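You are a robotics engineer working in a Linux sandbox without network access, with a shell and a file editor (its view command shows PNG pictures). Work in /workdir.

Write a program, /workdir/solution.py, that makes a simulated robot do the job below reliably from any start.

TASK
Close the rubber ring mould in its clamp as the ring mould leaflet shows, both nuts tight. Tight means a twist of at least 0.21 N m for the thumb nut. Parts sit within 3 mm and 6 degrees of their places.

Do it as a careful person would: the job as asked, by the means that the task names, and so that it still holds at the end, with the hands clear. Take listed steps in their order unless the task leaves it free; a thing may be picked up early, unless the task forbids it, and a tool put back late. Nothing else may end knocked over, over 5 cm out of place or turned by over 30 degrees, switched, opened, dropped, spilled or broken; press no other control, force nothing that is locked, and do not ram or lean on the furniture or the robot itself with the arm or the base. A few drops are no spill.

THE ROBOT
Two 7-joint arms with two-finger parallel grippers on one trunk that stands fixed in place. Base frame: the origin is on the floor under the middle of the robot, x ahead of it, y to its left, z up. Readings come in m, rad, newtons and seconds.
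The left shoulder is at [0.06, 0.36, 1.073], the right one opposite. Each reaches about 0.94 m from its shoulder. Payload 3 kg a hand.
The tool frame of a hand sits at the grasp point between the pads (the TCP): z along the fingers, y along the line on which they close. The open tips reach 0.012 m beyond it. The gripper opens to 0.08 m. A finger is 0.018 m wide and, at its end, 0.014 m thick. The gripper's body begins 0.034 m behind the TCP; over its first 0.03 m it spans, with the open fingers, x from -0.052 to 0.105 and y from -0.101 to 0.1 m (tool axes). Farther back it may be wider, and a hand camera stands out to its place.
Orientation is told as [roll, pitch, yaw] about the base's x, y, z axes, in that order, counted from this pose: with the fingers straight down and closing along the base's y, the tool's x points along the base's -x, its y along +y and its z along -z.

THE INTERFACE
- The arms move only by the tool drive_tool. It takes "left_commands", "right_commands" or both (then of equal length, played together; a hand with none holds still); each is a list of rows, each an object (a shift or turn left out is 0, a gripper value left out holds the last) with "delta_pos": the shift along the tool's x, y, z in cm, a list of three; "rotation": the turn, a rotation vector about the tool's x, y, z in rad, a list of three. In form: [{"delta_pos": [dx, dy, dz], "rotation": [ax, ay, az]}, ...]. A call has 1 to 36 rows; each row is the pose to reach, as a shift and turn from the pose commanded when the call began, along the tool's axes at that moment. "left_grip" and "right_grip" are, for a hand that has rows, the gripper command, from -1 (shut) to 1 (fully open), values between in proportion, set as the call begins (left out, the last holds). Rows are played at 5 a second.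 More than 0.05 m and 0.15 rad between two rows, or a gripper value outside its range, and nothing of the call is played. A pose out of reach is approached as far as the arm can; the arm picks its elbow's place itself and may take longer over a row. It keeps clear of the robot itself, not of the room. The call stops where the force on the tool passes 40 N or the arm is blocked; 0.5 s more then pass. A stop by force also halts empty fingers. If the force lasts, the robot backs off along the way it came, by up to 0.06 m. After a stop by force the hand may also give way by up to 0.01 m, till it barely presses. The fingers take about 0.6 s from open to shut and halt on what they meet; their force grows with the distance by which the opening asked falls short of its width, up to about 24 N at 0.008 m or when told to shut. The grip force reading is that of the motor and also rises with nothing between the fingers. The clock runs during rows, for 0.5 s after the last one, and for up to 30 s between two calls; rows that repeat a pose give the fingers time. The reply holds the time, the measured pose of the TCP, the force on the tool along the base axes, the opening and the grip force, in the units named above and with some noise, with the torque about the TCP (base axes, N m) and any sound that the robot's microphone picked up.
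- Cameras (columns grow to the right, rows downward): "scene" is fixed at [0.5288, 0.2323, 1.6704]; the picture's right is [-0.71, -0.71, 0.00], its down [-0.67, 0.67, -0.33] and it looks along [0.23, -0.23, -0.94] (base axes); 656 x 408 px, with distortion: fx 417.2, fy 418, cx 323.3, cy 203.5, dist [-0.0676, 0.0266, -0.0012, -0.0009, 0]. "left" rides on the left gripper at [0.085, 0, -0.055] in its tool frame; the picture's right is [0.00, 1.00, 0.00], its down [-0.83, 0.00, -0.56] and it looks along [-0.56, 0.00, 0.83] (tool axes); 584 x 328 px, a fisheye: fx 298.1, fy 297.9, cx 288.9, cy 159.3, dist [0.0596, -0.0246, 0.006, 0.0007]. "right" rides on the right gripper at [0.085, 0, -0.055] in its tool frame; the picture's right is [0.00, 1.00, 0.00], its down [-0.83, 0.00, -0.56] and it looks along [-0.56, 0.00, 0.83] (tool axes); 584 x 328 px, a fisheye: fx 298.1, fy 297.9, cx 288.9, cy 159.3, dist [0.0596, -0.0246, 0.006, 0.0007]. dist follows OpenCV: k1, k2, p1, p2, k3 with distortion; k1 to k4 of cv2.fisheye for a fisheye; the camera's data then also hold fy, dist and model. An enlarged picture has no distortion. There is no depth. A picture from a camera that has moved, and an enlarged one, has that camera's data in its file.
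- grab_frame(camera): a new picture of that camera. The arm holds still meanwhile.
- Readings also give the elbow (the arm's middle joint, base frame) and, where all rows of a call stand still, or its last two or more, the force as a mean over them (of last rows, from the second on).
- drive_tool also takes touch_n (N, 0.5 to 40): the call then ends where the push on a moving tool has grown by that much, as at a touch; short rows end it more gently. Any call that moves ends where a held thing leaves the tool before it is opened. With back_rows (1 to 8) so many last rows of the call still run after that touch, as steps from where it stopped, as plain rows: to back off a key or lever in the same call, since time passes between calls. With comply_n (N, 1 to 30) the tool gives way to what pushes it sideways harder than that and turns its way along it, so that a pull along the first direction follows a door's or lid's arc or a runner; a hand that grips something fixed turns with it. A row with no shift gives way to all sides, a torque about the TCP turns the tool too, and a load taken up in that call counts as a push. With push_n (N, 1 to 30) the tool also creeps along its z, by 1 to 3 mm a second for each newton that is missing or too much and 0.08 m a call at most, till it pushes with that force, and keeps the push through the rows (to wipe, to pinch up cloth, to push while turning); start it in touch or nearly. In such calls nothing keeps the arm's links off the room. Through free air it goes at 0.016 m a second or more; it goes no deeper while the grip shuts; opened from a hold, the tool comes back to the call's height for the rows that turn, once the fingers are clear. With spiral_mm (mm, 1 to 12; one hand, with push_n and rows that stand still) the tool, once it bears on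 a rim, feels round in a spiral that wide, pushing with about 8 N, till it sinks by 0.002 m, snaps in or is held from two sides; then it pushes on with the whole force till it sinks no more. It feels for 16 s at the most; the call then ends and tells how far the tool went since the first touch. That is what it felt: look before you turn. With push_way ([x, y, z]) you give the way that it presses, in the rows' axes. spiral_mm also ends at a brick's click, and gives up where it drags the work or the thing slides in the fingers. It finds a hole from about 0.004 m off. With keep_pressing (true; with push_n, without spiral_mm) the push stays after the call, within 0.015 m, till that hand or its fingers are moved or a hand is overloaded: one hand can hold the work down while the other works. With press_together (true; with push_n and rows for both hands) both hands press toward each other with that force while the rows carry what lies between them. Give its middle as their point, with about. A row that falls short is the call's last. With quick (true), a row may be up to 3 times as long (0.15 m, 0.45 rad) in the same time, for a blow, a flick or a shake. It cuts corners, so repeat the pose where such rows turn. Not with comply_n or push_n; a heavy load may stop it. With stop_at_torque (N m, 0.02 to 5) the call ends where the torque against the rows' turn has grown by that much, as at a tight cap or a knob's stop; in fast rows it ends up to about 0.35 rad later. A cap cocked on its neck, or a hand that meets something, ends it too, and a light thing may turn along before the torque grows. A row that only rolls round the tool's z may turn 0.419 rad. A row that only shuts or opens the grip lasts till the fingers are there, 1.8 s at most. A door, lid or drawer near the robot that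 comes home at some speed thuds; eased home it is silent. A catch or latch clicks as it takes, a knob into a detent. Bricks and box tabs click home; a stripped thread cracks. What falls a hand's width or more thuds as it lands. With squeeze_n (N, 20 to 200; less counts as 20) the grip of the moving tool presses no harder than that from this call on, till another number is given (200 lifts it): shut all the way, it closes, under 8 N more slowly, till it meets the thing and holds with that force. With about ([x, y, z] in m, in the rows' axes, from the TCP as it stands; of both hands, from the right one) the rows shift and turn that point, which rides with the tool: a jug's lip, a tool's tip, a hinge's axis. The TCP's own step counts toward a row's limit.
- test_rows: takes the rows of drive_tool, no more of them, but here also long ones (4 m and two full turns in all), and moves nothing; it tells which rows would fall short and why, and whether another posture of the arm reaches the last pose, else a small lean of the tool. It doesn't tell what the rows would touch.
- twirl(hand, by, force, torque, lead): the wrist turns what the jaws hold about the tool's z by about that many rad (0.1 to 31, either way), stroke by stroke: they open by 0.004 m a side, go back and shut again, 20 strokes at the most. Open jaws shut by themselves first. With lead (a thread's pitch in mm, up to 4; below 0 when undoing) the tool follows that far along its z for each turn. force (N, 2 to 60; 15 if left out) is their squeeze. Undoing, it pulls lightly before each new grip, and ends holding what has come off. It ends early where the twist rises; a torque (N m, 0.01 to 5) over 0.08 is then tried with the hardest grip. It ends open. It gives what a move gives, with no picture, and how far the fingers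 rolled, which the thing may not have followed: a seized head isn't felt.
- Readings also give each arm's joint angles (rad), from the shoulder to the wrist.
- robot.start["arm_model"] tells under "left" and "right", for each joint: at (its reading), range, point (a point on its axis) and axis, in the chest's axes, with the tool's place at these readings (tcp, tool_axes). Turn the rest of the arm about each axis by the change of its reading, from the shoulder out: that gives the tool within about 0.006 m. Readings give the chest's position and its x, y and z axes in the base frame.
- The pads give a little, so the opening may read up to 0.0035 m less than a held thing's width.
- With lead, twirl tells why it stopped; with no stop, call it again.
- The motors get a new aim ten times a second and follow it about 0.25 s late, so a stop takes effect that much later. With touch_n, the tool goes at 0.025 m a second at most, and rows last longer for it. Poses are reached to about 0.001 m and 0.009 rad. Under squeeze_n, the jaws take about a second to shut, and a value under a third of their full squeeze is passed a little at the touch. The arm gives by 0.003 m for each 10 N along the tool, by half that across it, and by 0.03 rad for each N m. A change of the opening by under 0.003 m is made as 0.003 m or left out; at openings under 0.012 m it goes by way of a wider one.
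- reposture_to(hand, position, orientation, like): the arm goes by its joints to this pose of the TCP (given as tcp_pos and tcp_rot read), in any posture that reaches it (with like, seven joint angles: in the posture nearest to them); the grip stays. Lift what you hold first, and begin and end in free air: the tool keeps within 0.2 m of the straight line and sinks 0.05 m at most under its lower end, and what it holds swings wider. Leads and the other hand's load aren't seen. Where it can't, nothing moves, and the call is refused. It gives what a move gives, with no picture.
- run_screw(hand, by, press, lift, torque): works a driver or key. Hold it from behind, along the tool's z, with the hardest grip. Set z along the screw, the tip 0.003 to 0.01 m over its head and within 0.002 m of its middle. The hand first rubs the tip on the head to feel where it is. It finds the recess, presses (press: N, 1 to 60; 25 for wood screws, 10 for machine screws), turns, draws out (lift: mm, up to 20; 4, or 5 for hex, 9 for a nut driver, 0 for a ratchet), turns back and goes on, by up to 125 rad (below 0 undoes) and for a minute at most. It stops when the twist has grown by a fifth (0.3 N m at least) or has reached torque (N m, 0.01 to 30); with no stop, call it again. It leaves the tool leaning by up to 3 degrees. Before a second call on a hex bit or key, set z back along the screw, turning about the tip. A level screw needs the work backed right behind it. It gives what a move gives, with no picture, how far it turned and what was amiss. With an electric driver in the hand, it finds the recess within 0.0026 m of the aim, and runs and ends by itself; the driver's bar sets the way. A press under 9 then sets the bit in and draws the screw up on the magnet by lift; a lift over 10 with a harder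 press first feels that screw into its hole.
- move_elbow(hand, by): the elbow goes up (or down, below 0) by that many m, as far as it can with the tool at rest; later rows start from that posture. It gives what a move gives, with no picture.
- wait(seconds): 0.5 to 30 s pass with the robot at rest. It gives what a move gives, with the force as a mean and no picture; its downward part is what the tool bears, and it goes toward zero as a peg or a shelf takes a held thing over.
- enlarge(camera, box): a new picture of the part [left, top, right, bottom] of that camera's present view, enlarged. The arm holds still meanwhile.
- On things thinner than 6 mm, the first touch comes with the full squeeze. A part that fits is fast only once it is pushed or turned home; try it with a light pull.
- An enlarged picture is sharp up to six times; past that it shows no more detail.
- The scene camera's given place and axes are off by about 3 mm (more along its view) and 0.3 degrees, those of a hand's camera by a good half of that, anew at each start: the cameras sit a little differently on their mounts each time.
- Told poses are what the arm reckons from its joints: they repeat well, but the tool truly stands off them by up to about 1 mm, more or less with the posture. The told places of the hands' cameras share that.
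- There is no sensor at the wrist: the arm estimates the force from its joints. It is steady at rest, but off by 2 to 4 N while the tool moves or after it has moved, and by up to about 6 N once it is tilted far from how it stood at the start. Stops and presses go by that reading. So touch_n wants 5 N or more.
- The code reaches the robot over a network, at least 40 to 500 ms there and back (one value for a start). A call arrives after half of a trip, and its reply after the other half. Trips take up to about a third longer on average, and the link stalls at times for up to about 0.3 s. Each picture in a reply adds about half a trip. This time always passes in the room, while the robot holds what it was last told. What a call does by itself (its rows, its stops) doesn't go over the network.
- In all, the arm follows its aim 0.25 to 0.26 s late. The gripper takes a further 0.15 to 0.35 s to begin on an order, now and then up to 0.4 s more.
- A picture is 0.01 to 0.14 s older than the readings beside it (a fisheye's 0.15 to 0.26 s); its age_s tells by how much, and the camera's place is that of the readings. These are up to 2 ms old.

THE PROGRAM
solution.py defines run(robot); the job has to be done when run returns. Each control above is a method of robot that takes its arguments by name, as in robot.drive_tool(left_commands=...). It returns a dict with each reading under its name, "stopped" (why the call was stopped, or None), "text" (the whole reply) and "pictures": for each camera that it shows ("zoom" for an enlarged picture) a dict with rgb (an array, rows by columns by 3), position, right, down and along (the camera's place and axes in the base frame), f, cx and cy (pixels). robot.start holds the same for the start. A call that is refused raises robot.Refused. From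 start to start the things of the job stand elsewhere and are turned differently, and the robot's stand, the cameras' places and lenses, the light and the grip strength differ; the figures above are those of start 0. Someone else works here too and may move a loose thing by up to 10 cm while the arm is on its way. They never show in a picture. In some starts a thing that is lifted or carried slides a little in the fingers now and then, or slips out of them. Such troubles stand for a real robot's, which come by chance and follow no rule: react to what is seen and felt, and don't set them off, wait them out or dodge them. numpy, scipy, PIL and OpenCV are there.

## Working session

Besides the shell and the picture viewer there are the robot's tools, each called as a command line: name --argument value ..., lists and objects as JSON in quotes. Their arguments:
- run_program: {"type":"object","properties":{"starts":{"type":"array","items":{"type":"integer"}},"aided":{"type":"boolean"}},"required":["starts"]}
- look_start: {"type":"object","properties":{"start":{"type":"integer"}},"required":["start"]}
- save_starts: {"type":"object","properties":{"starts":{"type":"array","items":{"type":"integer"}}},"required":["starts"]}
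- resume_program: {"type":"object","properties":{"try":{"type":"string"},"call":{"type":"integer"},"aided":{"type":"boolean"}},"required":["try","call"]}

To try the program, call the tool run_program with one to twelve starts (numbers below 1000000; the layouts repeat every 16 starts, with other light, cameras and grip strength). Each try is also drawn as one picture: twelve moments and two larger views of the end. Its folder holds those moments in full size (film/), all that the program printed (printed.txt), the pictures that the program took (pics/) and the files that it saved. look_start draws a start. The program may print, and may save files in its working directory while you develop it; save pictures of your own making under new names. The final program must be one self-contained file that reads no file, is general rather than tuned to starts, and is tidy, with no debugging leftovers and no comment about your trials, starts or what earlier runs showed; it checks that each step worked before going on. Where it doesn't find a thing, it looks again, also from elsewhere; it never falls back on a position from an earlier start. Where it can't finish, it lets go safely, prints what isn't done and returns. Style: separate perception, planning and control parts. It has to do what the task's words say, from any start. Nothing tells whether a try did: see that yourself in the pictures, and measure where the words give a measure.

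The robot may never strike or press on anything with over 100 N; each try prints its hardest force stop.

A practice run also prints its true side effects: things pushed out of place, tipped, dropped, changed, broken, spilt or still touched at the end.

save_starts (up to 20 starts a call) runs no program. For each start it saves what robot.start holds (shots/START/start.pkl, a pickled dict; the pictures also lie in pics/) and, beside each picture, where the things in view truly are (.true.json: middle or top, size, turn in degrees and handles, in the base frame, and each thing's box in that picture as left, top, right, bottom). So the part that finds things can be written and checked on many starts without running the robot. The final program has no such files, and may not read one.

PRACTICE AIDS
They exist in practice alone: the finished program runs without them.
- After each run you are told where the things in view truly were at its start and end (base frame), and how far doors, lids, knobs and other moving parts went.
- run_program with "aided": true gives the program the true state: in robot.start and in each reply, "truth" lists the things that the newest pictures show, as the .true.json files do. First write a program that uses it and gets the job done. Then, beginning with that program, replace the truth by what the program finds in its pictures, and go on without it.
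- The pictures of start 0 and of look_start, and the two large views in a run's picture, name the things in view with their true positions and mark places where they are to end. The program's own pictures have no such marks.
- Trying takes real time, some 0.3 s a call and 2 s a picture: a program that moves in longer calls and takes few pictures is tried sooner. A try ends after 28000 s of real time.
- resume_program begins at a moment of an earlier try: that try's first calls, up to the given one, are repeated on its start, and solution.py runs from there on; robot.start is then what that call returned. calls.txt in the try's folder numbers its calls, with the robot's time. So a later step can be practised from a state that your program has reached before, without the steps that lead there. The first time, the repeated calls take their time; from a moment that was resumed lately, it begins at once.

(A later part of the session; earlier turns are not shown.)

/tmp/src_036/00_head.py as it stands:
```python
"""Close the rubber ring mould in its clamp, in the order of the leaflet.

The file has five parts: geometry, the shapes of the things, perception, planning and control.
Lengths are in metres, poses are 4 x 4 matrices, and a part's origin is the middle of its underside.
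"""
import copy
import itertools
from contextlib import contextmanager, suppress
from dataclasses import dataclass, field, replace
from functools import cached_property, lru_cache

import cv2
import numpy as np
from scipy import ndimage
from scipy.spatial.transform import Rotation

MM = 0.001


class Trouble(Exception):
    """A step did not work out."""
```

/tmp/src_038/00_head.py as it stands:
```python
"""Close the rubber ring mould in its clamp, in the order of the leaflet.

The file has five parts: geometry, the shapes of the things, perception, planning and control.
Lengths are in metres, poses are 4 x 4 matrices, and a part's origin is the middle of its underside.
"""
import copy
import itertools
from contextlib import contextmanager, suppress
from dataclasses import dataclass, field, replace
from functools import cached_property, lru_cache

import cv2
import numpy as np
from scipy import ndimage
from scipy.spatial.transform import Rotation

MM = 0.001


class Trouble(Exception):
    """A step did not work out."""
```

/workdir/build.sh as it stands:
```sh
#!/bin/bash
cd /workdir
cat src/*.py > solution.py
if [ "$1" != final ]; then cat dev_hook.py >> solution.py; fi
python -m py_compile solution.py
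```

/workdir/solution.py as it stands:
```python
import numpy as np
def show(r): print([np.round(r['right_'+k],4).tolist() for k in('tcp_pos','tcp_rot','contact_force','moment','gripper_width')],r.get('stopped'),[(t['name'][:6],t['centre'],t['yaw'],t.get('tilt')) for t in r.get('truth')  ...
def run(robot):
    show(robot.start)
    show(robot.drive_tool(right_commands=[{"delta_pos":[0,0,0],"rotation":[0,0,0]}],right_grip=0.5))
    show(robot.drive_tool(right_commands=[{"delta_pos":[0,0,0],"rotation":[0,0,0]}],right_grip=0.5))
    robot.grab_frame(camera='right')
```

```bash
cd /workdir && cat src/60_job.py
```

```text
class Job:
    """Carries the steps out, looking before and checking after each."""

    TROUBLES_ALLOWED, MOVES_ALLOWED = 14, 24
    STAND_OFF, SAFE_HEIGHT = 5 * MM, STUD_TOP + 15 * MM
    SEATED, FULLY_SEATED, NUT_PLAY = 2.8 * MM, 1.2 * MM, 0.7 * MM
    DRAGGING_FORCE, FIRM_PUSH = 18.0, 30.0
    RUNNING_TORQUE, SNUG_TORQUE, LEAST_TORQUE, FULL_TORQUE = 0.08, 0.2, 0.32, 0.45
    REST_POSTURE = (-0.41, -0.5, 0.0, 2.5, 0.0, 1.1, -0.41)
    SIDE_STEPS = ((0, 0), (0.9, 0), (-0.9, 0), (0, 1.3), (0, -1.3), (1.8, 0), (-1.8, 0))

    def __init__(self, robot):
        self.hands = {side: Hand(robot, side) for side in ("right", "left")}
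        self.scene = Scene()
        self.planner = Planner(self.scene, {side: hand.reach for side, hand in self.hands.items()})
        self.working_side = self.picked_at = None
        self.calibrated = self.label_known = self.nuts_tight = False

    def terrain(self):
        return Terrain(self.scene)

    def park(self, hand):
        shoulder = hand.reach.shoulder
        rest = make_pose(shoulder + (0.32, 0.14 * np.sign(shoulder[1]), 0.0), FINGERS_DOWN)
        if hand.is_at(rest, 0.02):
            return
        try:
            self.fly(hand, rest)
        except FellShort:
            hand.rise(rest[2, 3] - hand.pose[2, 3])
        if hand.pose[2, 3] > rest[2, 3] - 0.12:
            hand.straighten(rest, self.REST_POSTURE)
        if not hand.is_at(rest, 0.02):
            raise FellShort(f"the {hand.side} arm does not get out of the way")

    def fly(self, hand, goal):
        if self.scene.clutter is None:
            hand.follow(hand.path_to(goal, 0.042), grip=1.0)
        else:
            hand.travel(goal, self.terrain(), FULL_OPENING)

    def take_hand(self, side):
        for other in self.hands.values():
            if other.side != side:
                self.park(other)
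        self.working_side = side
        return self.hands[side]

    # ---- looking ----

    def look_from(self, side, tools, points=None):
        hand, views = self.take_hand(side), []
        for tool in tools:
            self.fly(hand, tool)
            views.append(hand.look(points))
        return views

    def survey(self):
        """Look the table over with both hands, and again from elsewhere if something is not found."""
        views = []
        for hand in self.hands.values():
            if self.working_side:
                self.park(hand)
        for round_number in range(len(Viewpoints.SURVEY_ROUNDS)):
            for side, hand in self.hands.items():
                views += self.look_from(side, hand.viewpoints.survey(round_number, hand.reach.shoulder[2] + 0.097))
            missing = self.scene.survey(views)
            if not missing:
                return
        if self.scene.clamp in missing:
            raise Lost("the clamp was not found")

    def touch_table(self):
        """Feel how high the table is."""
        side, tool = self.planner.bare_spot()
        hand = self.take_hand(side)
        hand.travel(raised(tool, 24 * MM), self.terrain(), 0.02)
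        touched = hand.feel_down(hand.pose, 48 * MM)
        self.scene.set_table(hand.pose[2, 3] - FINGER_TIP)
        hand.rise(HOVER)
        if not touched:
            raise Lost("the table is not as high as it looked")

    def calibrate(self, hand):
        """Find how the camera sits on the hand from views all round one part."""
        scene, terrain = self.scene, self.terrain()
        rounds = {thing: hand.viewpoints.all_round(thing.position, 0.19, terrain) for thing in (scene.pink, scene.yellow, scene.plate)
                  if thing in scene.loose and thing.stands}
        thing = max(rounds, key=lambda thing: len(rounds[thing]) + 2 * min(hand.reach.slack(thing.pose @ grip_pose(PINK, 0)), 0.15), default=None)
        if thing is None or len(rounds[thing]) < 3:
            return
        hand.mount_error = np.eye(4)
        views = self.look_from(hand.side, rounds[thing], corners_of((thing.shape.solids, thing.pose)))
        others = scene.bodies_near(thing.position, [thing])
        resting = flat_pose(*thing.position[:2], scene.table, yaw_of(thing.pose))
        fits = [fit_mount(views, thing.shape, resting @ flat_pose(yaw=turn), others) for turn in look_alike_turns(thing.shape)]
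        error, pose, support = max(fits, key=lambda fit: fit[2])
        if support < CLEAR_SUPPORT or np.linalg.norm(error[:3, 3]) > 7 * MM:
            raise Lost(f"the views of the {thing.name} do not agree")
        hand.mount_error = error
        thing.pose = flat_pose(*pose[:2, 3], scene.table, yaw_of(pose))

    def calibrate_cameras(self):
        self.touch_table()
        for hand in sorted(self.hands.values(), key=lambda hand: hand.side != self.working_side):
            self.calibrate(hand)
        self.calibrated = True

    def bring_camera(self, target, normal=None):
        """Take the better placed camera to look at the target from the side of the normal; returns its hand, or None."""
        terrain = self.terrain()
        tools = {side: tool for side, hand in self.hands.items() if (tool := hand.viewpoints.facing(target, normal, terrain)) is not None}
        if not tools:
            return None
        side = max(tools, key=lambda side: self.hands[side].reach.slack(tools[side]) + 0.05 * (side == self.working_side))
        hand = self.take_hand(side)
        self.fly(hand, tools[side])
        return hand

    def look_at_stack(self, hand):
        view = hand.look(corners_of(*[(thing.shape.solids, thing.pose) for thing in self.scene.stack]))
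        if not self.scene.update_stack(view):
            raise Lost("the clamp is not where it was")
        return view

    def look_for_brass(self, spot, suspect):
        """Look closely at a spot of the table; returns whether a brass part was found there."""
        hand = self.bring_camera(spot)
        surroundings = corners_of(([block(0.11, 0.11, 0.0, BUSH.height)], flat_pose(*spot[:2], self.scene.table)))
        return hand is not None and self.scene.identify(hand.look(surroundings), spot, suspect)

    def search_for(self, part):
        """Look from all sides at each spot where the part may be; returns whether it was found."""
        for spot in self.scene.likely_spots(part):
            terrain = self.terrain()
            rounds = {side: hand.viewpoints.all_round(spot, 0.24, terrain) for side, hand in self.hands.items()}
            side = max(rounds, key=lambda side: len(rounds[side]) - np.linalg.norm(spot - self.hands[side].reach.shoulder))
            if len(rounds[side]) > 1 and self.scene.find_astray(part, self.look_from(side, rounds[side]), spot):
                return True
        return False

    def look_closer(self):
        """Look where the survey cannot tell: in the place of the next part, at toppled brass, and for parts gone astray."""
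        scene = self.scene
        thing, place = next((step for step in assembly_steps(scene) if step[0] not in scene.mounted), (None, None))
        if thing and self.label_known and (hand := self.bring_camera(place.pose[:3, 3])):
            sighted = thing.pose
            if not scene.find_in_place(thing, place, self.look_at_stack(hand), self.SEATED):
                thing.pose = sighted
        for spot in next((scene.leads[part.shape] for part in scene.missing if part.shape.is_round), ()):
            for suspect in [part for part in scene.missing if part.shape.is_round][:1]:
                self.look_for_brass(spot, suspect)
        for part in scene.loose:
            if part.pose is None or part.lost_at is not None:
                self.search_for(part)

    def read_label(self):
        """Turn the clamp's frame so that the sprue comes to lie at the side with the label."""
        clamp, shares = self.scene.clamp, {}
        for side in (-1, 1):
            plain = any(share is not None and abs(share - 0.5) > 0.42 for share in shares.values())
            if not plain and (hand := self.bring_camera(transform(clamp.pose, (0, side * 0.03, 6 * MM)), side * clamp.pose[:3, 1])):
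                shares[side] = self.scene.label_share(self.look_at_stack(hand), side)
        if all(share is None for share in shares.values()):
            raise Lost("neither long side of the clamp could be seen")
        front, back = (0.55 if shares.get(side) is None else shares[side] for side in (-1, 1))
        if back > front:
            clamp.pose = clamp.pose @ flat_pose(yaw=np.pi)
        self.label_known = True

    def look_before_touching(self, hand, thing, tool, opening):
        """Hover over the tool pose and find the thing again; returns the tool pose to suit."""
        before, margin = thing.pose, 13 * MM if thing.shape.is_round else 4 * MM
        hand.travel(raised(tool, HOVER + (0.035 if thing is self.scene.clamp else 0.0)), self.terrain(), opening)
        if thing is self.scene.clamp:
            self.look_at_stack(hand)
        elif not self.scene.update_loose(thing, hand.look(corners_of((thing.shape.padded(margin), before)))):
            raise Lost(f"the {thing.name} is not where it was")
        if thing.pose is None or not is_near(thing.pose, before, 10 * MM, 0.3):
            raise Outdated(f"the {thing.name} lies otherwise than was planned for")
        return thing.pose @ inverse(before) @ tool

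    # ---- handling ----

    def come_down(self, hand, thing, tool):
        """Lower the fingers beside the thing, feeling for anything in the way."""
        height = max(thing.shape.height - (TIP_HEIGHTS[thing.shape] if thing.stands else 0.0), 6 * MM) + self.STAND_OFF
        way = unit(tool[2, 1] * tool[:3, 1] - UP)
        if hand.feel_down(shifted(tool, -height * way), height, way=way) and hand.pose[2, 3] - tool[2, 3] > 2 * MM:
            raise Lost(f"the fingers came down on something at the {thing.name}")

    def drag(self, drag):
        hand, thing = self.take_hand(drag.side), drag.thing
        self.come_down(hand, thing, self.look_before_touching(hand, thing, drag.start, drag.opening))
        hand.feel_down(hand.pose, np.linalg.norm(drag.shift) + FINGER_GAP, self.DRAGGING_FORCE, way=unit(drag.shift))
        hand.follow([shifted(hand.pose, -FINGER_GAP * unit(drag.shift))])
        hand.rise(HOVER)
        thing.pose = shifted(thing.pose, drag.shift)
        self.find_again(thing, lean_of(thing.pose) < 0.05)

    def pick(self, hand, move):
        thing = move.thing
        self.come_down(hand, thing, self.look_before_touching(hand, thing, thing.pose @ move.grip, opening_for(move.shape)))
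        load_pose = inverse(move.grip)
        load_pose[[0, 2], 3] = (inverse(hand.pose) @ thing.pose)[[0, 2], 3]
        hand.grip(move.shape, load_pose)
        self.scene.held, self.picked_at = thing, hand.pose

    def over(self, hand, place, height):
        """The tool's pose at which its load is so high above the place."""
        return raised(place.pose, height) @ inverse(hand.load_pose)

    def measure_load(self, hand, place):
        """Measure in one picture how the load sits in the fingers and where its place is."""
        solids = hand.load.padded(4 * MM)
        view = hand.look(corners_of((solids, hand.pose @ hand.load_pose), (solids, place.pose)))
        if not hand.refit_load(view, self.scene.bodies_near(place.pose[:3, 3])):
            raise Trouble(f"the {hand.load.name} has shifted in the fingers")
        if place.host and self.scene.mounted:
            self.scene.update_stack(view, IN_STACK, 2 * MM)

    def line_up(self, hand, place):
        """Bring the load above where it enters its place, with a look at the clamp on the way."""
        hand.rise(15 * MM)
        if place.host:
            terrain = self.terrain()
            hand.travel(hand.viewpoints.of_stack(self.scene, self.over(hand, place, 0.0), terrain, hand.skin, hand.blockers), terrain)
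            self.look_at_stack(hand)
        hand.travel(self.over(hand, place, place.entry + 15 * MM), self.terrain())
        if place.host or not hand.load.is_round:
            self.measure_load(hand, place)

    def gap_left(self, hand, place):
        return hand.load.gap_under(hand.pose @ hand.load_pose, place.pose)

    def is_home(self, hand, place):
        self.measure_load(hand, place)
        return self.gap_left(hand, place) < max(self.SEATED, place.loose_fit, place.push_fit)

    def pressed_home(self, hand, place, force, **options):
        hand.press(force, **options)
        return self.is_home(hand, place)

    def push_home(self, hand, place):
        """Lower the load into its place; where it catches, feel round for the way in or try a little to the side."""
        height = place.entry + self.STAND_OFF
        for shift in self.SIDE_STEPS:
            aside = replace(place, offset=place.offset @ flat_pose(*np.multiply(shift, MM)))
            hand.feel_down(self.over(hand, aside, height), height + (-1 * MM if place.loose_fit else 4 * MM))
            if place.host is None or (place.loose_fit and self.is_home(hand, place)) or self.pressed_home(hand, place, 12.0):
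                return
            if not hand.load.soft and self.pressed_home(hand, place, 14.0, spiral_mm=3):
                return
            if self.gap_left(hand, place) < place.entry - 1.2 * MM and self.pressed_home(hand, place, 22.0, wiggle=hand.load.soft):
                return
            hand.rise(height + 6 * MM - self.gap_left(hand, place))
        raise Trouble(f"the {hand.load.name} does not go home")

    def press_from_above(self, move, axes):
        """Push a part that stands in its seat fully home with the shut fingertips, drawing its top upright."""
        hand, place = self.take_hand(move.side), move.place
        top, wanted = (transform(pose, UP * move.shape.height) for pose in (move.thing.pose, place.pose))
        tool = pressing_pose(axes, (*top[:2], wanted[2]))
        hand.travel(raised(tool, HOVER), self.terrain(), 0.0)
        hand.feel_down(raised(tool, place.push_fit + 3 * MM), place.push_fit + 16 * MM, self.FIRM_PUSH, 1 * MM)
        hand.press(self.FIRM_PUSH, wiggle=True, shift=(wanted - top) * (1, 1, 0))
        hand.rise(HOVER)

    def seat_firmly(self, move):
        axes = self.hands[move.side].pose[:3, :3]
        for tolerance in (self.FULLY_SEATED, self.FULLY_SEATED, self.SEATED):
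            if move.thing not in self.scene.mounted:
                self.press_from_above(move, axes)
                self.check_in_place(move, tolerance)

    def let_go(self, hand, move, pose):
        hand.open_to(opening_for(move.shape))
        self.scene.put(move.thing, pose)
        self.scene.held = None
        hand.rise(HOVER)

    def slide(self, move):
        """Slide the clamp along the table; it may lag behind the fingers, so all is looked over afterwards."""
        hand, clamp = self.take_hand(move.side), move.thing
        self.pick(hand, move)
        grip, hand.load = inverse(clamp.pose) @ hand.pose, None
        try:
            hand.follow([pose @ grip for pose in sweep(clamp.pose, move.place.pose)])
        finally:
            self.let_go(hand, move, levelled(hand.pose @ inverse(grip)))
        self.take_stock()

    def carry_out(self, move):
        hand, thing, place, was_level = self.take_hand(move.side), move.thing, move.place, lean_of(move.thing.pose) < 0.05
        self.pick(hand, move)
        self.line_up(hand, place)
        self.push_home(hand, place)
        self.let_go(hand, move, place.pose)
        if place.push_fit:
            self.seat_firmly(move)
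        elif place.host:
            self.check_in_place(move, max(self.SEATED, place.loose_fit))
        else:
            self.find_again(thing, was_level)

    def find_again(self, thing, was_level):
        """Look for a thing that was left on the table, if it may have rolled or settled."""
        found = self.look_for_brass(thing.position, thing) if thing.shape.is_round else was_level
        if not (found or self.search_for(thing)):
            raise Lost(f"the {thing.name} is not where it was left")

    def check_in_place(self, move, tolerance):
        """Make sure that a part has stayed in its place, if need be from a second viewpoint."""
        hand, thing, place = self.hands[move.side], move.thing, move.place
        if not self.scene.find_in_place(thing, place, self.look_at_stack(hand), tolerance):
            hand = self.bring_camera(place.pose[:3, 3]) or hand
            if not self.scene.find_in_place(thing, place, self.look_at_stack(hand), tolerance):
                raise Lost(f"the {thing.name} has not stayed in its place")

    # ---- the nuts ----

    def look_at_nut(self, nut):
        """Hover over a nut on its stud and measure it; returns the hand that is to turn it."""
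        side, tool = self.planner.nut_grip(nut, self.working_side)
        hand = self.take_hand(side)
        hand.travel(raised(tool, HOVER), self.terrain(), NUT.width + 4 * FINGER_GAP)
        if not self.scene.update_nut(nut, self.look_at_stack(hand)):
            self.scene.mounted.remove(nut)
            raise Lost("a nut is not on its stud")
        return hand

    def turn_nut(self, hand, nut, travel, torque):
        """Turn the nut down by the travel at the most; returns whether the twist rose to the torque."""
        yaw = yaw_of(nut.pose) + np.pi / 12
        yaw += np.round(wrapped(yaw_of(hand.pose @ make_pose(axes=FINGERS_DOWN)) - yaw) / NUT.period) * NUT.period
        self.come_down(hand, nut, flat_pose(*nut.position) @ grip_pose(NUT, yaw))
        height = hand.pose[2, 3]
        rose = hand.twirl(2 * np.pi * travel / THREAD_PITCH, torque)
        nut.pose = raised(nut.pose, min(max(hand.pose[2, 3] - height, -self.scene.play_under(nut)), 0.0))
        hand.rise(HOVER)
        return rose

    def run_down(self, nut):
        """Run the nut down to just above the plate, which it would tip if it bore on it alone; returns the hand over it."""
        for _ in range(4):
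            hand = self.look_at_nut(nut)
            if self.scene.play_under(nut) < 2 * self.NUT_PLAY:
                return hand
            self.turn_nut(hand, nut, self.scene.play_under(nut) - self.NUT_PLAY, self.RUNNING_TORQUE)
        raise Trouble("a nut does not run down")

    def tighten(self, nut, torque):
        """Turn the nut until its twist reaches the torque or, where the fingers slip first, one that is still ample."""
        for asked in (torque, *[self.LEAST_TORQUE] * 3):
            hand = self.look_at_nut(nut)
            if self.turn_nut(hand, nut, max(self.scene.play_under(nut), 0.0) + self.NUT_PLAY, min(asked, torque)):
                return
        raise Trouble("a nut does not come tight")

    def fasten(self):
        """Run both nuts down, then tighten them by turns so that the plate stays level."""
        first, second = self.scene.nuts
        self.run_down(second)
        hand = self.run_down(first)
        self.turn_nut(hand, first, self.scene.play_under(first) + 0.2 * MM, self.RUNNING_TORQUE)
        self.tighten(second, self.SNUG_TORQUE)
        for nut in (first, second) * 2:
            self.tighten(nut, self.FULL_TORQUE)
        self.look_at_nut(first)
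        if max(map(self.scene.play_under, self.scene.nuts)) > self.NUT_PLAY:
            raise Trouble("a nut has jammed above the plate")
        self.nuts_tight = True

    # ---- the whole job ----

    def rise_clear(self, hand):
        hand.rise(max(self.scene.table + self.SAFE_HEIGHT + FINGER_TIP - hand.pose[2, 3], 0.0) + (30 * MM if hand.load else 5 * MM))

    def put_back(self, hand):
        """Take the load back to where it was picked up, high enough to pass over anything."""
        self.rise_clear(hand)
        hand.travel(raised(self.picked_at, HOVER + 25 * MM), self.terrain())
        hand.feel_down(hand.pose, HOVER + 35 * MM)

    def get_clear(self, put_back=True):
        """Put down what is held, and lift the open hands above all things."""
        for hand in self.hands.values():
            if hand.load and put_back:
                self.put_back(hand)
            if hand.load or (self.scene.table and hand.pose[2, 3] < self.scene.table + self.SAFE_HEIGHT + FINGER_TIP):
                hand.open_to(min(hand.opening + 2 * FINGER_GAP, FULL_OPENING))
                self.rise_clear(hand)
        self.scene.held = None

    def take_stock(self):
        self.get_clear()
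        self.survey()
        if not self.calibrated:
            self.calibrate_cameras()
        self.look_closer()

    def make_move(self, move):
        tools = move.tools
        try:
            (self.drag if isinstance(move, Drag) else self.slide if move.slides else self.carry_out)(move)
        except Outdated as change:
            print(f"Planning anew: {change}.")
        except Trouble:
            self.planner.note_failure(move.side, tools)
            move.thing.lost_at = self.hands[move.side].pose[:3, 3]
            raise

    def assemble(self):
        for _ in range(self.MOVES_ALLOWED):
            if all(nut in self.scene.mounted for nut in self.scene.nuts) and not self.nuts_tight:
                self.fasten()
            if not self.left_to_do():
                return
            move = self.planner.clamp_move()
            if move is None and not self.label_known:
                self.read_label()
            self.make_move(move or self.planner.next_move())

    def withdraw(self):
        """Leave the table with empty hands."""
        for _ in range(3):
            with self.surviving():
                self.get_clear()
                for hand in self.hands.values():
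                    self.park(hand)
                return
        for hand in self.hands.values():
            if hand.load:
                with self.surviving():
                    hand.feel_down(hand.pose, hand.pose[2, 3] - self.scene.table)
                    self.get_clear(put_back=False)

    @contextmanager
    def surviving(self):
        """Whatever goes wrong inside is reported, and the program goes on so as to get the hands clear."""
        try:
            yield
        except Exception as trouble:
            print(f"Set back: {trouble}.")

    def left_to_do(self):
        steps = [f"the {part.name} is not in its place" for part in self.scene.parts if part not in self.scene.mounted]
        return steps + ([] if self.nuts_tight else ["the nuts are not tight"])

    def run(self):
        for _ in range(self.TROUBLES_ALLOWED):
            if self.left_to_do():
                with self.surviving():
                    self.take_stock()
                    self.assemble()
        self.withdraw()
        print(f"Not done: {'; '.join(self.left_to_do())}." if self.left_to_do() else "The mould is closed and both nuts are tight.")


def run(robot):
    Job(robot).run()
```

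```bash
cd /workdir && cat src/36_astray.py src/38_scene.py
```

```text
def surface_samples(shape):
    """Points spread evenly over the part's surface, counted from its middle, and the outward normals there."""
    def distance(points):
        return np.min([solid.distance(points) for solid in shape.solids], 0)

    corners = corners_of((shape.padded(1 * MM), np.eye(4)))
    points = np.random.default_rng(0).uniform(corners.min(0), corners.max(0), (9000, 3))
    points = points[np.abs(distance(points)) < 0.4 * MM][:300]
    normals = unit(np.stack([distance(points + step) - distance(points - step) for step in 0.1 * MM * np.eye(3)], -1))
    outside = distance(points + 1 * MM * normals) > 0.4 * MM
    return points[outside] - UP * shape.height / 2, normals[outside]


def unexplained(view, colour, things):
    """How much each pixel speaks for (up to 1) or against a part of the colour that is none of the things."""
    evidence = np.where(view.colours[colour], 1.0, np.where(view.colours["table"], -1.0, -0.5))
    explained = np.zeros(evidence.shape, bool)
    for thing in sorted(things, key=lambda thing: thing.position[2]):
        alike = thing.shape.colour == colour
        explained[view.shadow_of([(thing.shape.solids, thing.pose)], 1.5 * MM if alike else -1.5 * MM)] = alike
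    return cv2.blur((np.minimum(evidence, ~explained) * view.unblocked).astype(np.float32), (7, 7))


def evidence_at(views, images, points):
    return np.array([view.contains(pixels := view.project(points)) * view.sample(pixels, image) for view, image in zip(views, images)])


def patches_of(points):
    """The points, parted into those that hang together as seen from above, in the order of their first ones."""
    mask = np.zeros(Grid.SHAPE, bool)
    mask[Grid.cells(points)] = True
    labels = ndimage.label(ndimage.binary_dilation(mask))[0][Grid.cells(points)]
    return [points[labels == label] for label in dict.fromkeys(labels) if (labels == label).sum() > 8]


def covering_poses(views, images, shape, seeds, table):
    """Poses of any slant at which the silhouette is filled with the part's colour and a band around it is not, the best first.

    They are found by a random search that starts with the part's middle at the seeds.
    """
    def scores_of(middles, axes):
        spokes, outward = points @ axes.swapaxes(1, 2), normals @ axes.swapaxes(1, 2)
        facing = np.array([np.abs(outward @ unit(view.eye - middles)[..., None])[..., 0] for view in views])
        inner, outer = (scale ** 2 * (facing * evidence_at(views, images, middles[:, None] + scale * spokes)).mean((0, 2))
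                        for scale in (1, 1.25))
        return inner - 0.6 * (outer - inner) - 20 * np.maximum(table - middles[:, 2] - spokes[..., 2].min(1), 0)

    chance, (points, normals) = np.random.default_rng(0), surface_samples(shape)
    middles, axes = chance.choice(seeds, 400), Rotation.from_quat(chance.normal(size=(400, 4))).as_matrix()
    scores = scores_of(middles, axes)
    for spread in np.geomspace(1.0, 0.04, 150):
        steps = spread * chance.normal(size=(len(scores), 6)) * (chance.random((len(scores), 6)) < 0.5)
        moved, turned = middles + 0.3 * shape.width * steps[:, :3], rotation(0.6 * steps[:, 3:]) @ axes
        trial = scores_of(moved, turned)
        better = trial > scores
        middles[better], axes[better], scores[better] = moved[better], turned[better], trial[better]
        kept = np.argsort(-scores)[:max(30, int(0.975 * len(scores)))]
        middles, axes, scores = middles[kept], axes[kept], scores[kept]
    return [make_pose(middle, turn) @ flat_pose(z=-shape.height / 2) for middle, turn, score in zip(middles, axes, scores) if score > 0.1]


def look_alikes(shape, pose):
    """The poses that give much the same silhouette as this one."""
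    ways_up = [way for way in (pose, pose @ turned_over(2, shape.height / 2, shape.height / 2)) if way[2, 2] >= 0 or not shape.reversible]
    return [way @ flat_pose(yaw=turn) for way in ways_up for turn in look_alike_turns(shape)]


def fit_any_pose(views, shape, things, seeds, table):
    """Find a part however it lies, near seeds given with the likeliest first; returns its pose and its support."""
    def fitted(pose, reach):
        return fit_pose(views, shape, pose, ASTRAY[:5] + (1e-3,) if shape.is_round else ASTRAY, others, reach=reach, axes=pose[:3, :3])

    def merit(fit):
        return (2 * fit[1] - 1) * sum(share_shown(view, shape, fit[0], others) for view in views)

    others = [(thing.shape.solids, thing.pose) for thing in things]
    images = [unexplained(view, shape.colour, things) for view in views]
    found = [(None, 0.0)]
    for patch in patches_of(seeds[evidence_at(views, images, seeds).mean(0) > 0.3])[:5]:
        if found[-1][1] < FULL_SUPPORT:
            guesses = covering_poses(views, images, shape, patch, table)[::3]
            fits = [fitted(alike, 5 * MM) for guess in guesses for alike in look_alikes(shape, guess)]
            fits += [fitted(alike, 3 * MM) for pose, _ in sorted(fits, key=merit)[-2:] for alike in look_alikes(shape, pose)]
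            found += sorted(fits, key=merit)[-1:]
    return max(found, key=lambda fit: fit[1])


@dataclass(eq=False)
class Thing:
    """A thing on the table; lost_at is where the hand was when a move of it last went wrong."""

    shape: Shape
    pose: np.ndarray = None
    lost_at: np.ndarray = None

    @property
    def name(self):
        return self.shape.name

    @property
    def position(self):
        return self.pose[:3, 3]

    @property
    def middle(self):
        return transform(self.pose, UP * self.shape.height / 2)

    @property
    def stands(self):
        return self.pose is not None and is_upright(self.pose)

    @property
    def lies(self):
        return abs(self.pose[2, 2]) < 0.5

    @property
    def heading(self):
        return heading_of(self.pose[:3, 2]) if self.lies else yaw_of(self.pose)

    def gap_to(self, point):
        """How far the point lies outside the thing, as seen from above."""
        hull = cv2.convexHull((corners_of((self.shape.solids, self.pose))[:, :2] / MM).astype(np.float32))
        return -MM * cv2.pointPolygonTest(hull, tuple(map(float, point[:2] / MM)), True)


def nearest_equivalent(shape, pose, former):
    """Of the poses that look the same, the one that is turned least from the former."""
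    if former is None or shape.is_round:
        return pose
    turn = yaw_of(inverse(pose) @ former)
    return pose @ flat_pose(yaw=turn - wrapped(turn, shape.period))


def explains(things, shape, spot, margin):
    """Whether one of the things lies at the spot and has the shape's colour."""
    return any(thing.shape.colour == shape.colour and thing.gap_to(spot) < margin for thing in things)


def best_assignment(things, found):
    """For each thing a sighting of its shape or None, no two at one place, with the greatest merit in all."""
    def merit(choice):
        chosen = [sighting for sighting in choice if sighting]
        if any(np.linalg.norm(a[2][:2, 3] - b[2][:2, 3]) < 0.45 * (a[1].width + b[1].width)
               for a, b in itertools.combinations(chosen, 2)):
            return -1.0
        return sum(sighting[0] for sighting in chosen)

    options = [[None] + [sighting for sighting in found if sighting[1] is thing.shape] for thing in things]
    return max(itertools.product(*options), key=merit)


class Scene:
    """What is known of the table and of the things on it."""

    LOW_CLUTTER, TALL_CLUTTER, CLUTTER_SLOPE = 24 * MM, 0.28, 2.8
    PLAIN_MERIT, SEARCH_REACH = 0.58, 0.1

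    def __init__(self):
        self.clamp, self.yellow, self.stout, self.slim, self.pink, self.plate, self.bush = map(
            Thing, (CLAMP, YELLOW, STOUT, SLIM, PINK, PLATE, BUSH))
        self.nuts = [Thing(NUT), Thing(NUT)]
        self.parts = [self.yellow, self.stout, self.slim, self.pink, self.plate, *self.nuts, self.bush]
        self.mounted, self.held = [], None
        self.table = self.clutter = self.bare = None
        self.leads = {}

    @property
    def stack(self):
        return [self.clamp] + self.mounted

    @property
    def loose(self):
        return [part for part in self.parts if part not in self.mounted and part is not self.held]

    @property
    def missing(self):
        return [part for part in self.loose if part.pose is None]

    def known(self, without=()):
        absent = [*without, *self.carried_with(self.held)]
        return [thing for thing in [self.clamp] + self.parts if thing.pose is not None and thing not in absent]

    def bodies(self, without=()):
        return [(thing.shape.solids, thing.pose) for thing in self.known(without)]

    def bodies_near(self, point, without=()):
        return [body for body in self.bodies(without) if np.linalg.norm(body[1][:2, 3] - point[:2]) < 0.2]

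    def stack_shape(self):
        back = inverse(self.clamp.pose) if self.mounted else None
        return replace(CLAMP, riders=tuple((part.shape, back @ part.pose) for part in self.mounted))

    def move_stack(self, pose):
        for part in self.mounted:
            part.pose = pose @ inverse(self.clamp.pose) @ part.pose
        self.clamp.pose = pose

    def carried_with(self, thing):
        return self.stack if thing is self.clamp else [thing]

    def put(self, thing, pose):
        if thing is self.clamp:
            self.move_stack(pose)
        thing.pose = pose

    @contextmanager
    def supposing(self):
        """Undo, on leaving, whatever was moved or mounted meanwhile."""
        poses, mounted = {thing: thing.pose for thing in [self.clamp] + self.parts}, list(self.mounted)
        yield
        self.mounted = mounted
        for thing, pose in poses.items():
            thing.pose = pose

    def set_table(self, z):
        for thing in [self.clamp] + self.parts:
            if thing.pose is not None:
                thing.pose = raised(thing.pose, z - self.table)
        self.table = z

    def measure_table(self, views):
        self.table = table_height(views)
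        heights = [fit_pose(views, shape, max(found, key=lambda sighting: sighting[0])[2], ANY_HEIGHT, reach=4 * MM)[0][2, 3]
                   for shape in (YELLOW, PINK, PLATE) if (found := sightings(views, shape, self.table, True))]
        self.table = float(np.median(heights)) if heights else self.table

    def find_stack(self, views):
        """Find the clamp, with all that is mounted in it, wherever it stands in the views."""
        shape = self.stack_shape()
        shape.period = 2 * np.pi if self.mounted else np.pi
        found = [sighting for colours in (["steel"], ["steel", "gold", "pink", "black"])
                 for sighting in sightings(views, shape, self.table, True, colours=colours)]
        if found:
            self.move_stack(nearest_equivalent(CLAMP, max(found, key=lambda sighting: sighting[0])[2], self.clamp.pose))
        return bool(found)

    def survey(self, views):
        """Find all things anew; returns those that the views do not show."""
        if self.table is None:
            self.measure_table(views)
        bare = np.fmax.reduce([view.from_above(view.colours["table"], self.table) for view in views]) > 0.5
        top = table_top(bare)
        open_ground = top & ~wide_parts(~bare)
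        placed = list(self.stack) if self.find_stack(views) else []
        missing = [] if placed else [self.clamp]
        for group in ([PLATE], [YELLOW], [PINK], [NUT], [STOUT, SLIM, BUSH]):
            things = [thing for thing in self.loose if thing.shape in group]
            others = [(thing.shape.solids, thing.pose) for thing in placed]
            found = [sighting for shape in {thing.shape for thing in things}
                     for sighting in sightings(views, shape, self.table, open_ground | (shape.width > NUT.width), others)
                     if (shape.is_round or sighting[0] > self.PLAIN_MERIT) and not explains(placed, shape, sighting[2][:3, 3], 3 * MM)]
            for thing, sighting in zip(things, best_assignment(things, found)):
                thing.pose = sighting[2] if sighting else None
                (placed if sighting else missing).append(thing)
        self.map_clutter(views, top)
        for shape in {part.shape for part in self.loose} if missing else ():
            spots = (brass_spots(views, self.table, open_ground) if shape.is_round else
                     [pose[:3, 3] for pose, _ in outline_matches(views, shape, self.table, open_ground, [shape.colour])])
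            self.leads[shape] = [spot for spot in spots if not explains(placed, shape, spot, 6 * MM)]
        return missing

    def map_clutter(self, views, top):
        """Heights for all else on the table: small things count as low, wide ones as leaning sheets."""
        layers = [view.from_above(np.where(view.shadow_of(self.bodies(), 5 * MM) & ~view.colours["table"], np.nan,
                                           ~view.colours["table"]), self.table) for view in views]
        seen = np.isfinite(np.fmax.reduce([view.from_above(view.unblocked, self.table) for view in views]))
        strange = ndimage.binary_opening((np.fmin.reduce(layers) > 0.5) | ~seen, iterations=2)
        strange_on_top = ndimage.binary_opening(strange & top, iterations=3)
        sheets = Grid.depth_inside(~wide_parts(strange_on_top)) < 0.03
        slope = np.minimum(self.CLUTTER_SLOPE * Grid.depth_inside(strange), self.TALL_CLUTTER)
        self.clutter = (strange_on_top * np.maximum(self.LOW_CLUTTER, slope * sheets)).astype(np.float32)
        self.bare = top & ~strange

    def identify(self, view, spot, suspect):
        """Find which brass part is near the spot and how it lies; the suspect takes that part's former pose."""
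        others = self.bodies_near(spot, [suspect])
        fits = [] if suspect.pose is None else [(suspect, fit_resting([view], suspect.shape, suspect.pose, ON_TABLE, others))]
        fits += [(thing, fit) for thing in self.loose if thing.shape.is_round
                 for fit in close_sightings(view, thing.shape, np.append(spot[:2], self.table), others)]
        merits = [((thing, pose), support * (1 if brass_top_agrees([view], thing.shape, pose) else 0.6))
                  for thing, (pose, support) in fits if share_shown(view, thing.shape, pose, others) > 0.25]
        if not merits or (best := likeliest(merits))[1] < CLEAR_SUPPORT:
            return False
        thing, pose = best[0]
        suspect.pose = thing.pose
        self.pick_out(thing, pose)
        return True

    def pick_out(self, thing, pose):
        """What passed for clutter turns out to be the thing."""
        thing.pose = pose
        Grid.paint(self.clutter, corners_of((thing.shape.padded(8 * MM), pose)), 0.0)

    def likely_spots(self, thing):
        """Where to look for a part that has gone astray, the likeliest spot first and none twice."""
        sighted = None if thing.pose is None else thing.position
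        spots = []
        for spot in (sighted, thing.lost_at, self.clamp.position, *self.leads.get(thing.shape, [])[:3]):
            if spot is not None and all(np.linalg.norm(spot[:2] - other[:2]) > 0.4 * self.SEARCH_REACH for other in spots):
                spots.append(np.append(spot[:2], self.table + self.LOW_CLUTTER))
        return spots

    def find_astray(self, thing, views, spot):
        """Look around the spot for a part that may lean on something or lie on it; returns whether it was found."""
        extent = np.array([self.SEARCH_REACH, self.SEARCH_REACH, 0.0])
        seeds = np.append(spot[:2], self.table) + np.random.default_rng(0).uniform(-extent, extent + UP * 0.085, (60000, 3))
        seeds = seeds[np.argsort(np.linalg.norm(seeds - spot, axis=1))]
        seeds = seeds[self.clutter[Grid.cells(seeds)] < 2 * self.LOW_CLUTTER]
        things = [other for other in self.known([thing]) if np.linalg.norm(other.position - spot) < 0.3]
        pose, support = fit_any_pose(views, thing.shape, things, seeds, self.table)
        if support > PLAIN_SUPPORT:
            self.pick_out(thing, pose)
        return support > PLAIN_SUPPORT

    def update_loose(self, thing, view):
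        """Fit a loose thing close to where it was; returns whether the view could be made sense of."""
        others = self.bodies_near(thing.position, [thing])
        pose, support = fit = fit_any_way_round(view, thing.shape, thing.pose, others)
        if thing.shape.is_round and (support <= FULL_SUPPORT or not brass_top_agrees([view], thing.shape, pose)):
            return self.identify(view, thing.position, thing)
        pose, support = level_or_cocked(view, thing.shape, fit, others)
        if support > CLEAR_SUPPORT:
            thing.pose = nearest_equivalent(thing.shape, pose, thing.pose)
        return support > CLEAR_SUPPORT

    def find_in_place(self, thing, place, view, tolerance):
        """Look for a part in or just above its place, and count it as mounted if it sits home; returns whether it is there."""
        thing.pose, others = place.pose, self.bodies_near(place.pose[:3, 3], [thing])
        if thing.shape is NUT:
            found = seated = self.update_nut(thing, view)
        else:
            fits = [fit_resting([view], thing.shape, raised(place.pose, gap), IN_SEAT, others, 2 * MM)
                    for gap in np.arange(0, place.entry + 1 * MM, 2.5 * MM)]
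            pose, support = level_or_cocked(view, thing.shape, likeliest(fits), others)
            found, seated = support > PLAIN_SUPPORT, thing.shape.gap_under(pose, place.pose) < tolerance
            thing.pose = place.pose if seated else pose
        if found and seated:
            self.mounted.append(thing)
        return found

    def update_stack(self, view, leeway=ON_TABLE, reach=4 * MM):
        """Fit the clamp and what is mounted close to where they were; returns whether the view bears them out."""
        others = self.bodies_near(self.clamp.position, self.stack)
        pose, support = fit_pose([view], self.stack_shape(), self.clamp.pose, leeway, others, levelled(self.clamp.pose), reach)
        if support < FAIR_SUPPORT:
            return False
        self.move_stack(pose)
        for thing in self.stack:
            others = self.bodies_near(thing.position, [thing])
            if self.mounted and thing.shape is not NUT and share_shown(view, thing.shape, thing.pose, others) > 0.25:
                pose, support = fit_resting([view], thing.shape, levelled(thing.pose), IN_STACK, others, 1.5 * MM)
                thing.pose = pose if support > FAIR_SUPPORT else thing.pose
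        return True

    def update_nut(self, nut, view):
        """Find how high a nut stands on its stud; returns whether the view bears it out."""
        stud = min((transform(self.clamp.pose, (*stud, 0.0)) for stud in STUDS), key=lambda foot: np.linalg.norm(foot - nut.position))
        others = self.bodies_near(nut.position, [nut])
        fits = [fit_pose([view], NUT, flat_pose(*stud + UP * height, yaw), ON_STUD, others)
                for height in np.linspace(PLATE_TOP, THREAD_START, 4) for yaw in look_alike_turns(NUT)]
        pose, support = max(fits, key=lambda fit: fit[1])
        if support > FAIR_SUPPORT:
            nut.pose = pose
        return support > FAIR_SUPPORT

    def play_under(self, nut):
        """The gap between a nut and the plate."""
        return nut.position[2] - self.plate.position[2] - PLATE_HEIGHT

    def label_share(self, view, side):
        """How much of one long side of the clamp shows paper, where bare steel mirrors the table; None if hidden."""
        points = transform(self.clamp.pose, [(x * MM, side * 45.3 * MM, z * MM) for x in range(-40, 41, 2) for z in (4, 5.5, 7)])
        points = points[view.clear_of(points, self.bodies_near(self.clamp.position, [self.clamp]))]
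        if len(points) < 50:
            return None
        return 1 - float(view.sample(view.project(points), view.colours["table"].astype(np.float32)).mean())
```

```bash
cd /workdir && ./build.sh && wc -l solution.py && cat ev.sh lg.sh && df -h /workdir | tail -1 && ls runs | tail -20
```

```text
2635 solution.py
#!/bin/bash
# usage: ev.sh run [from] [to]
W=400 ./lg.sh $1 ${2:-0} ${3:-9999} | sed -E "s/stops so far: [0-9]+, the hardest at [0-9]+ N//" | grep -E "carry_out|IDENT|ASTRAY|CHAOS|TABLE|repost|PRINT|NUT|twirl|spiral|drag|Error|survey -> \[[a-z]" | sed -E 's/hand: (right|left), //;s/, lead: 1.25//;s/F=[^|]*//;s/\(press, \[[^]]*\], /(/;s/\(thumb, \[([^,]*),[^]]*\], /(\1 /g;s/the twist at the wrist rose to the torque asked for/ROSE/;s/np.float64//;s/fingers rolled//;s/ n=0//' | cut -c1-${W:-150}
#!/bin/bash
# usage: lg.sh run from-call [to-call]
awk -v a=$2 -v b=${3:-9999} '$1+0>=a && $1+0<=b && $1 ~ /^[0-9]+$/ || /Trouble|Lost|Error/' runs/$1/log.txt | sed "s/drive_tool //;s/ mould half//;s/'//g;s/  */ /g" | cut -c1-${W:-200}
/dev/vda        252G  3.5G   78G   5% /
036_start81
036_start82
036_start83
036_start84
036_start85
036_start86
036_start87
036_start88
037_start81
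038_start82
038_start83
038_start87
038_start88
039_start82
039_start87
039_start88
039_start90
039_start91
039_start92
040_start92
```

```bash
cd /workdir && cat /tmp/ar.py; grep -n "def share_shown" -A12 src/*.py; grep -n "_SUPPORT" src/00_head.py src/30_fit.py | head
```

```text
import sys,re; sys.path.insert(0,'/workdir')
from dl import *
import multiprocessing as mp
J=[]
for f in sorted(glob.glob('runs/03[89]*/log.txt')):
    seen=set()
    for l in open(f):
        m=re.match(r'\s*(\d+)\s+\d+\s+ASTRAY (.*) v(\d) spot=\[(.*?)\] (True|False).*?(\[\(\[.*)$',l)
        if m and int(m[1])<760 and m[6] not in seen: seen.add(m[6]);J.append((f.split('/')[1],int(m[1]),m[2],int(m[3]),np.array(m[4].split(),float)/1e3,m[5],eval(m[6])))
def g(j):
    run,n,name,k,spot,was,T=j
    sc,P,views=load(run,n-1);V=views(n-14,n)[-k:]
    t=sorted([p for p in sc.loose if p.name==name],key=lambda p:p.pose is not None)[0]
    ok=sc.find_astray(t,V,np.append(spot,.764))
    if not ok: return (run,n,name,was,'notfound',round(min(np.linalg.norm(c[:2]-spot) for c,_ in T),3))
    c,tilt=min(T,key=lambda x:np.linalg.norm(t.middle-x[0]));e=np.linalg.norm(t.middle-c)*1e3;l=np.degrees(lean_of(t.pose))
    d=min(abs(l-tilt),abs(180-l-tilt) if t.shape.reversible else 999)
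    return None if e<2.5 and d<6 else (run,n,name,was,round(e,1),round(l),tilt)
with mp.Pool(2) as p: R=p.map(g,J,1)
print(len(J));[print(r) for r in R if r]
src/30_fit.py:149:def share_shown(view, shape, pose, others):
src/30_fit.py-150-    return len(visible_edges(view, shape, pose, others)) / len(shape.edges)
src/30_fit.py-151-
src/30_fit.py-152-
src/30_fit.py-153-def projected_edges(view, edges, pose):
src/30_fit.py-154-    """The edge samples as points, pixels and unit normals in the picture."""
src/30_fit.py-155-    points = transform(pose, edges[:, :3])
src/30_fit.py-156-    pixels = view.project(points)
src/30_fit.py-157-    along = unit(view.project(points + 0.1 * MM * edges[:, 3:] @ pose[:3, :3].T) - pixels)
src/30_fit.py-158-    return points, pixels, np.stack([-along[:, 1], along[:, 0]], -1)
src/30_fit.py-159-
src/30_fit.py-160-
src/30_fit.py-161-def nearest_steps(view, pixels, normals, reach):
```

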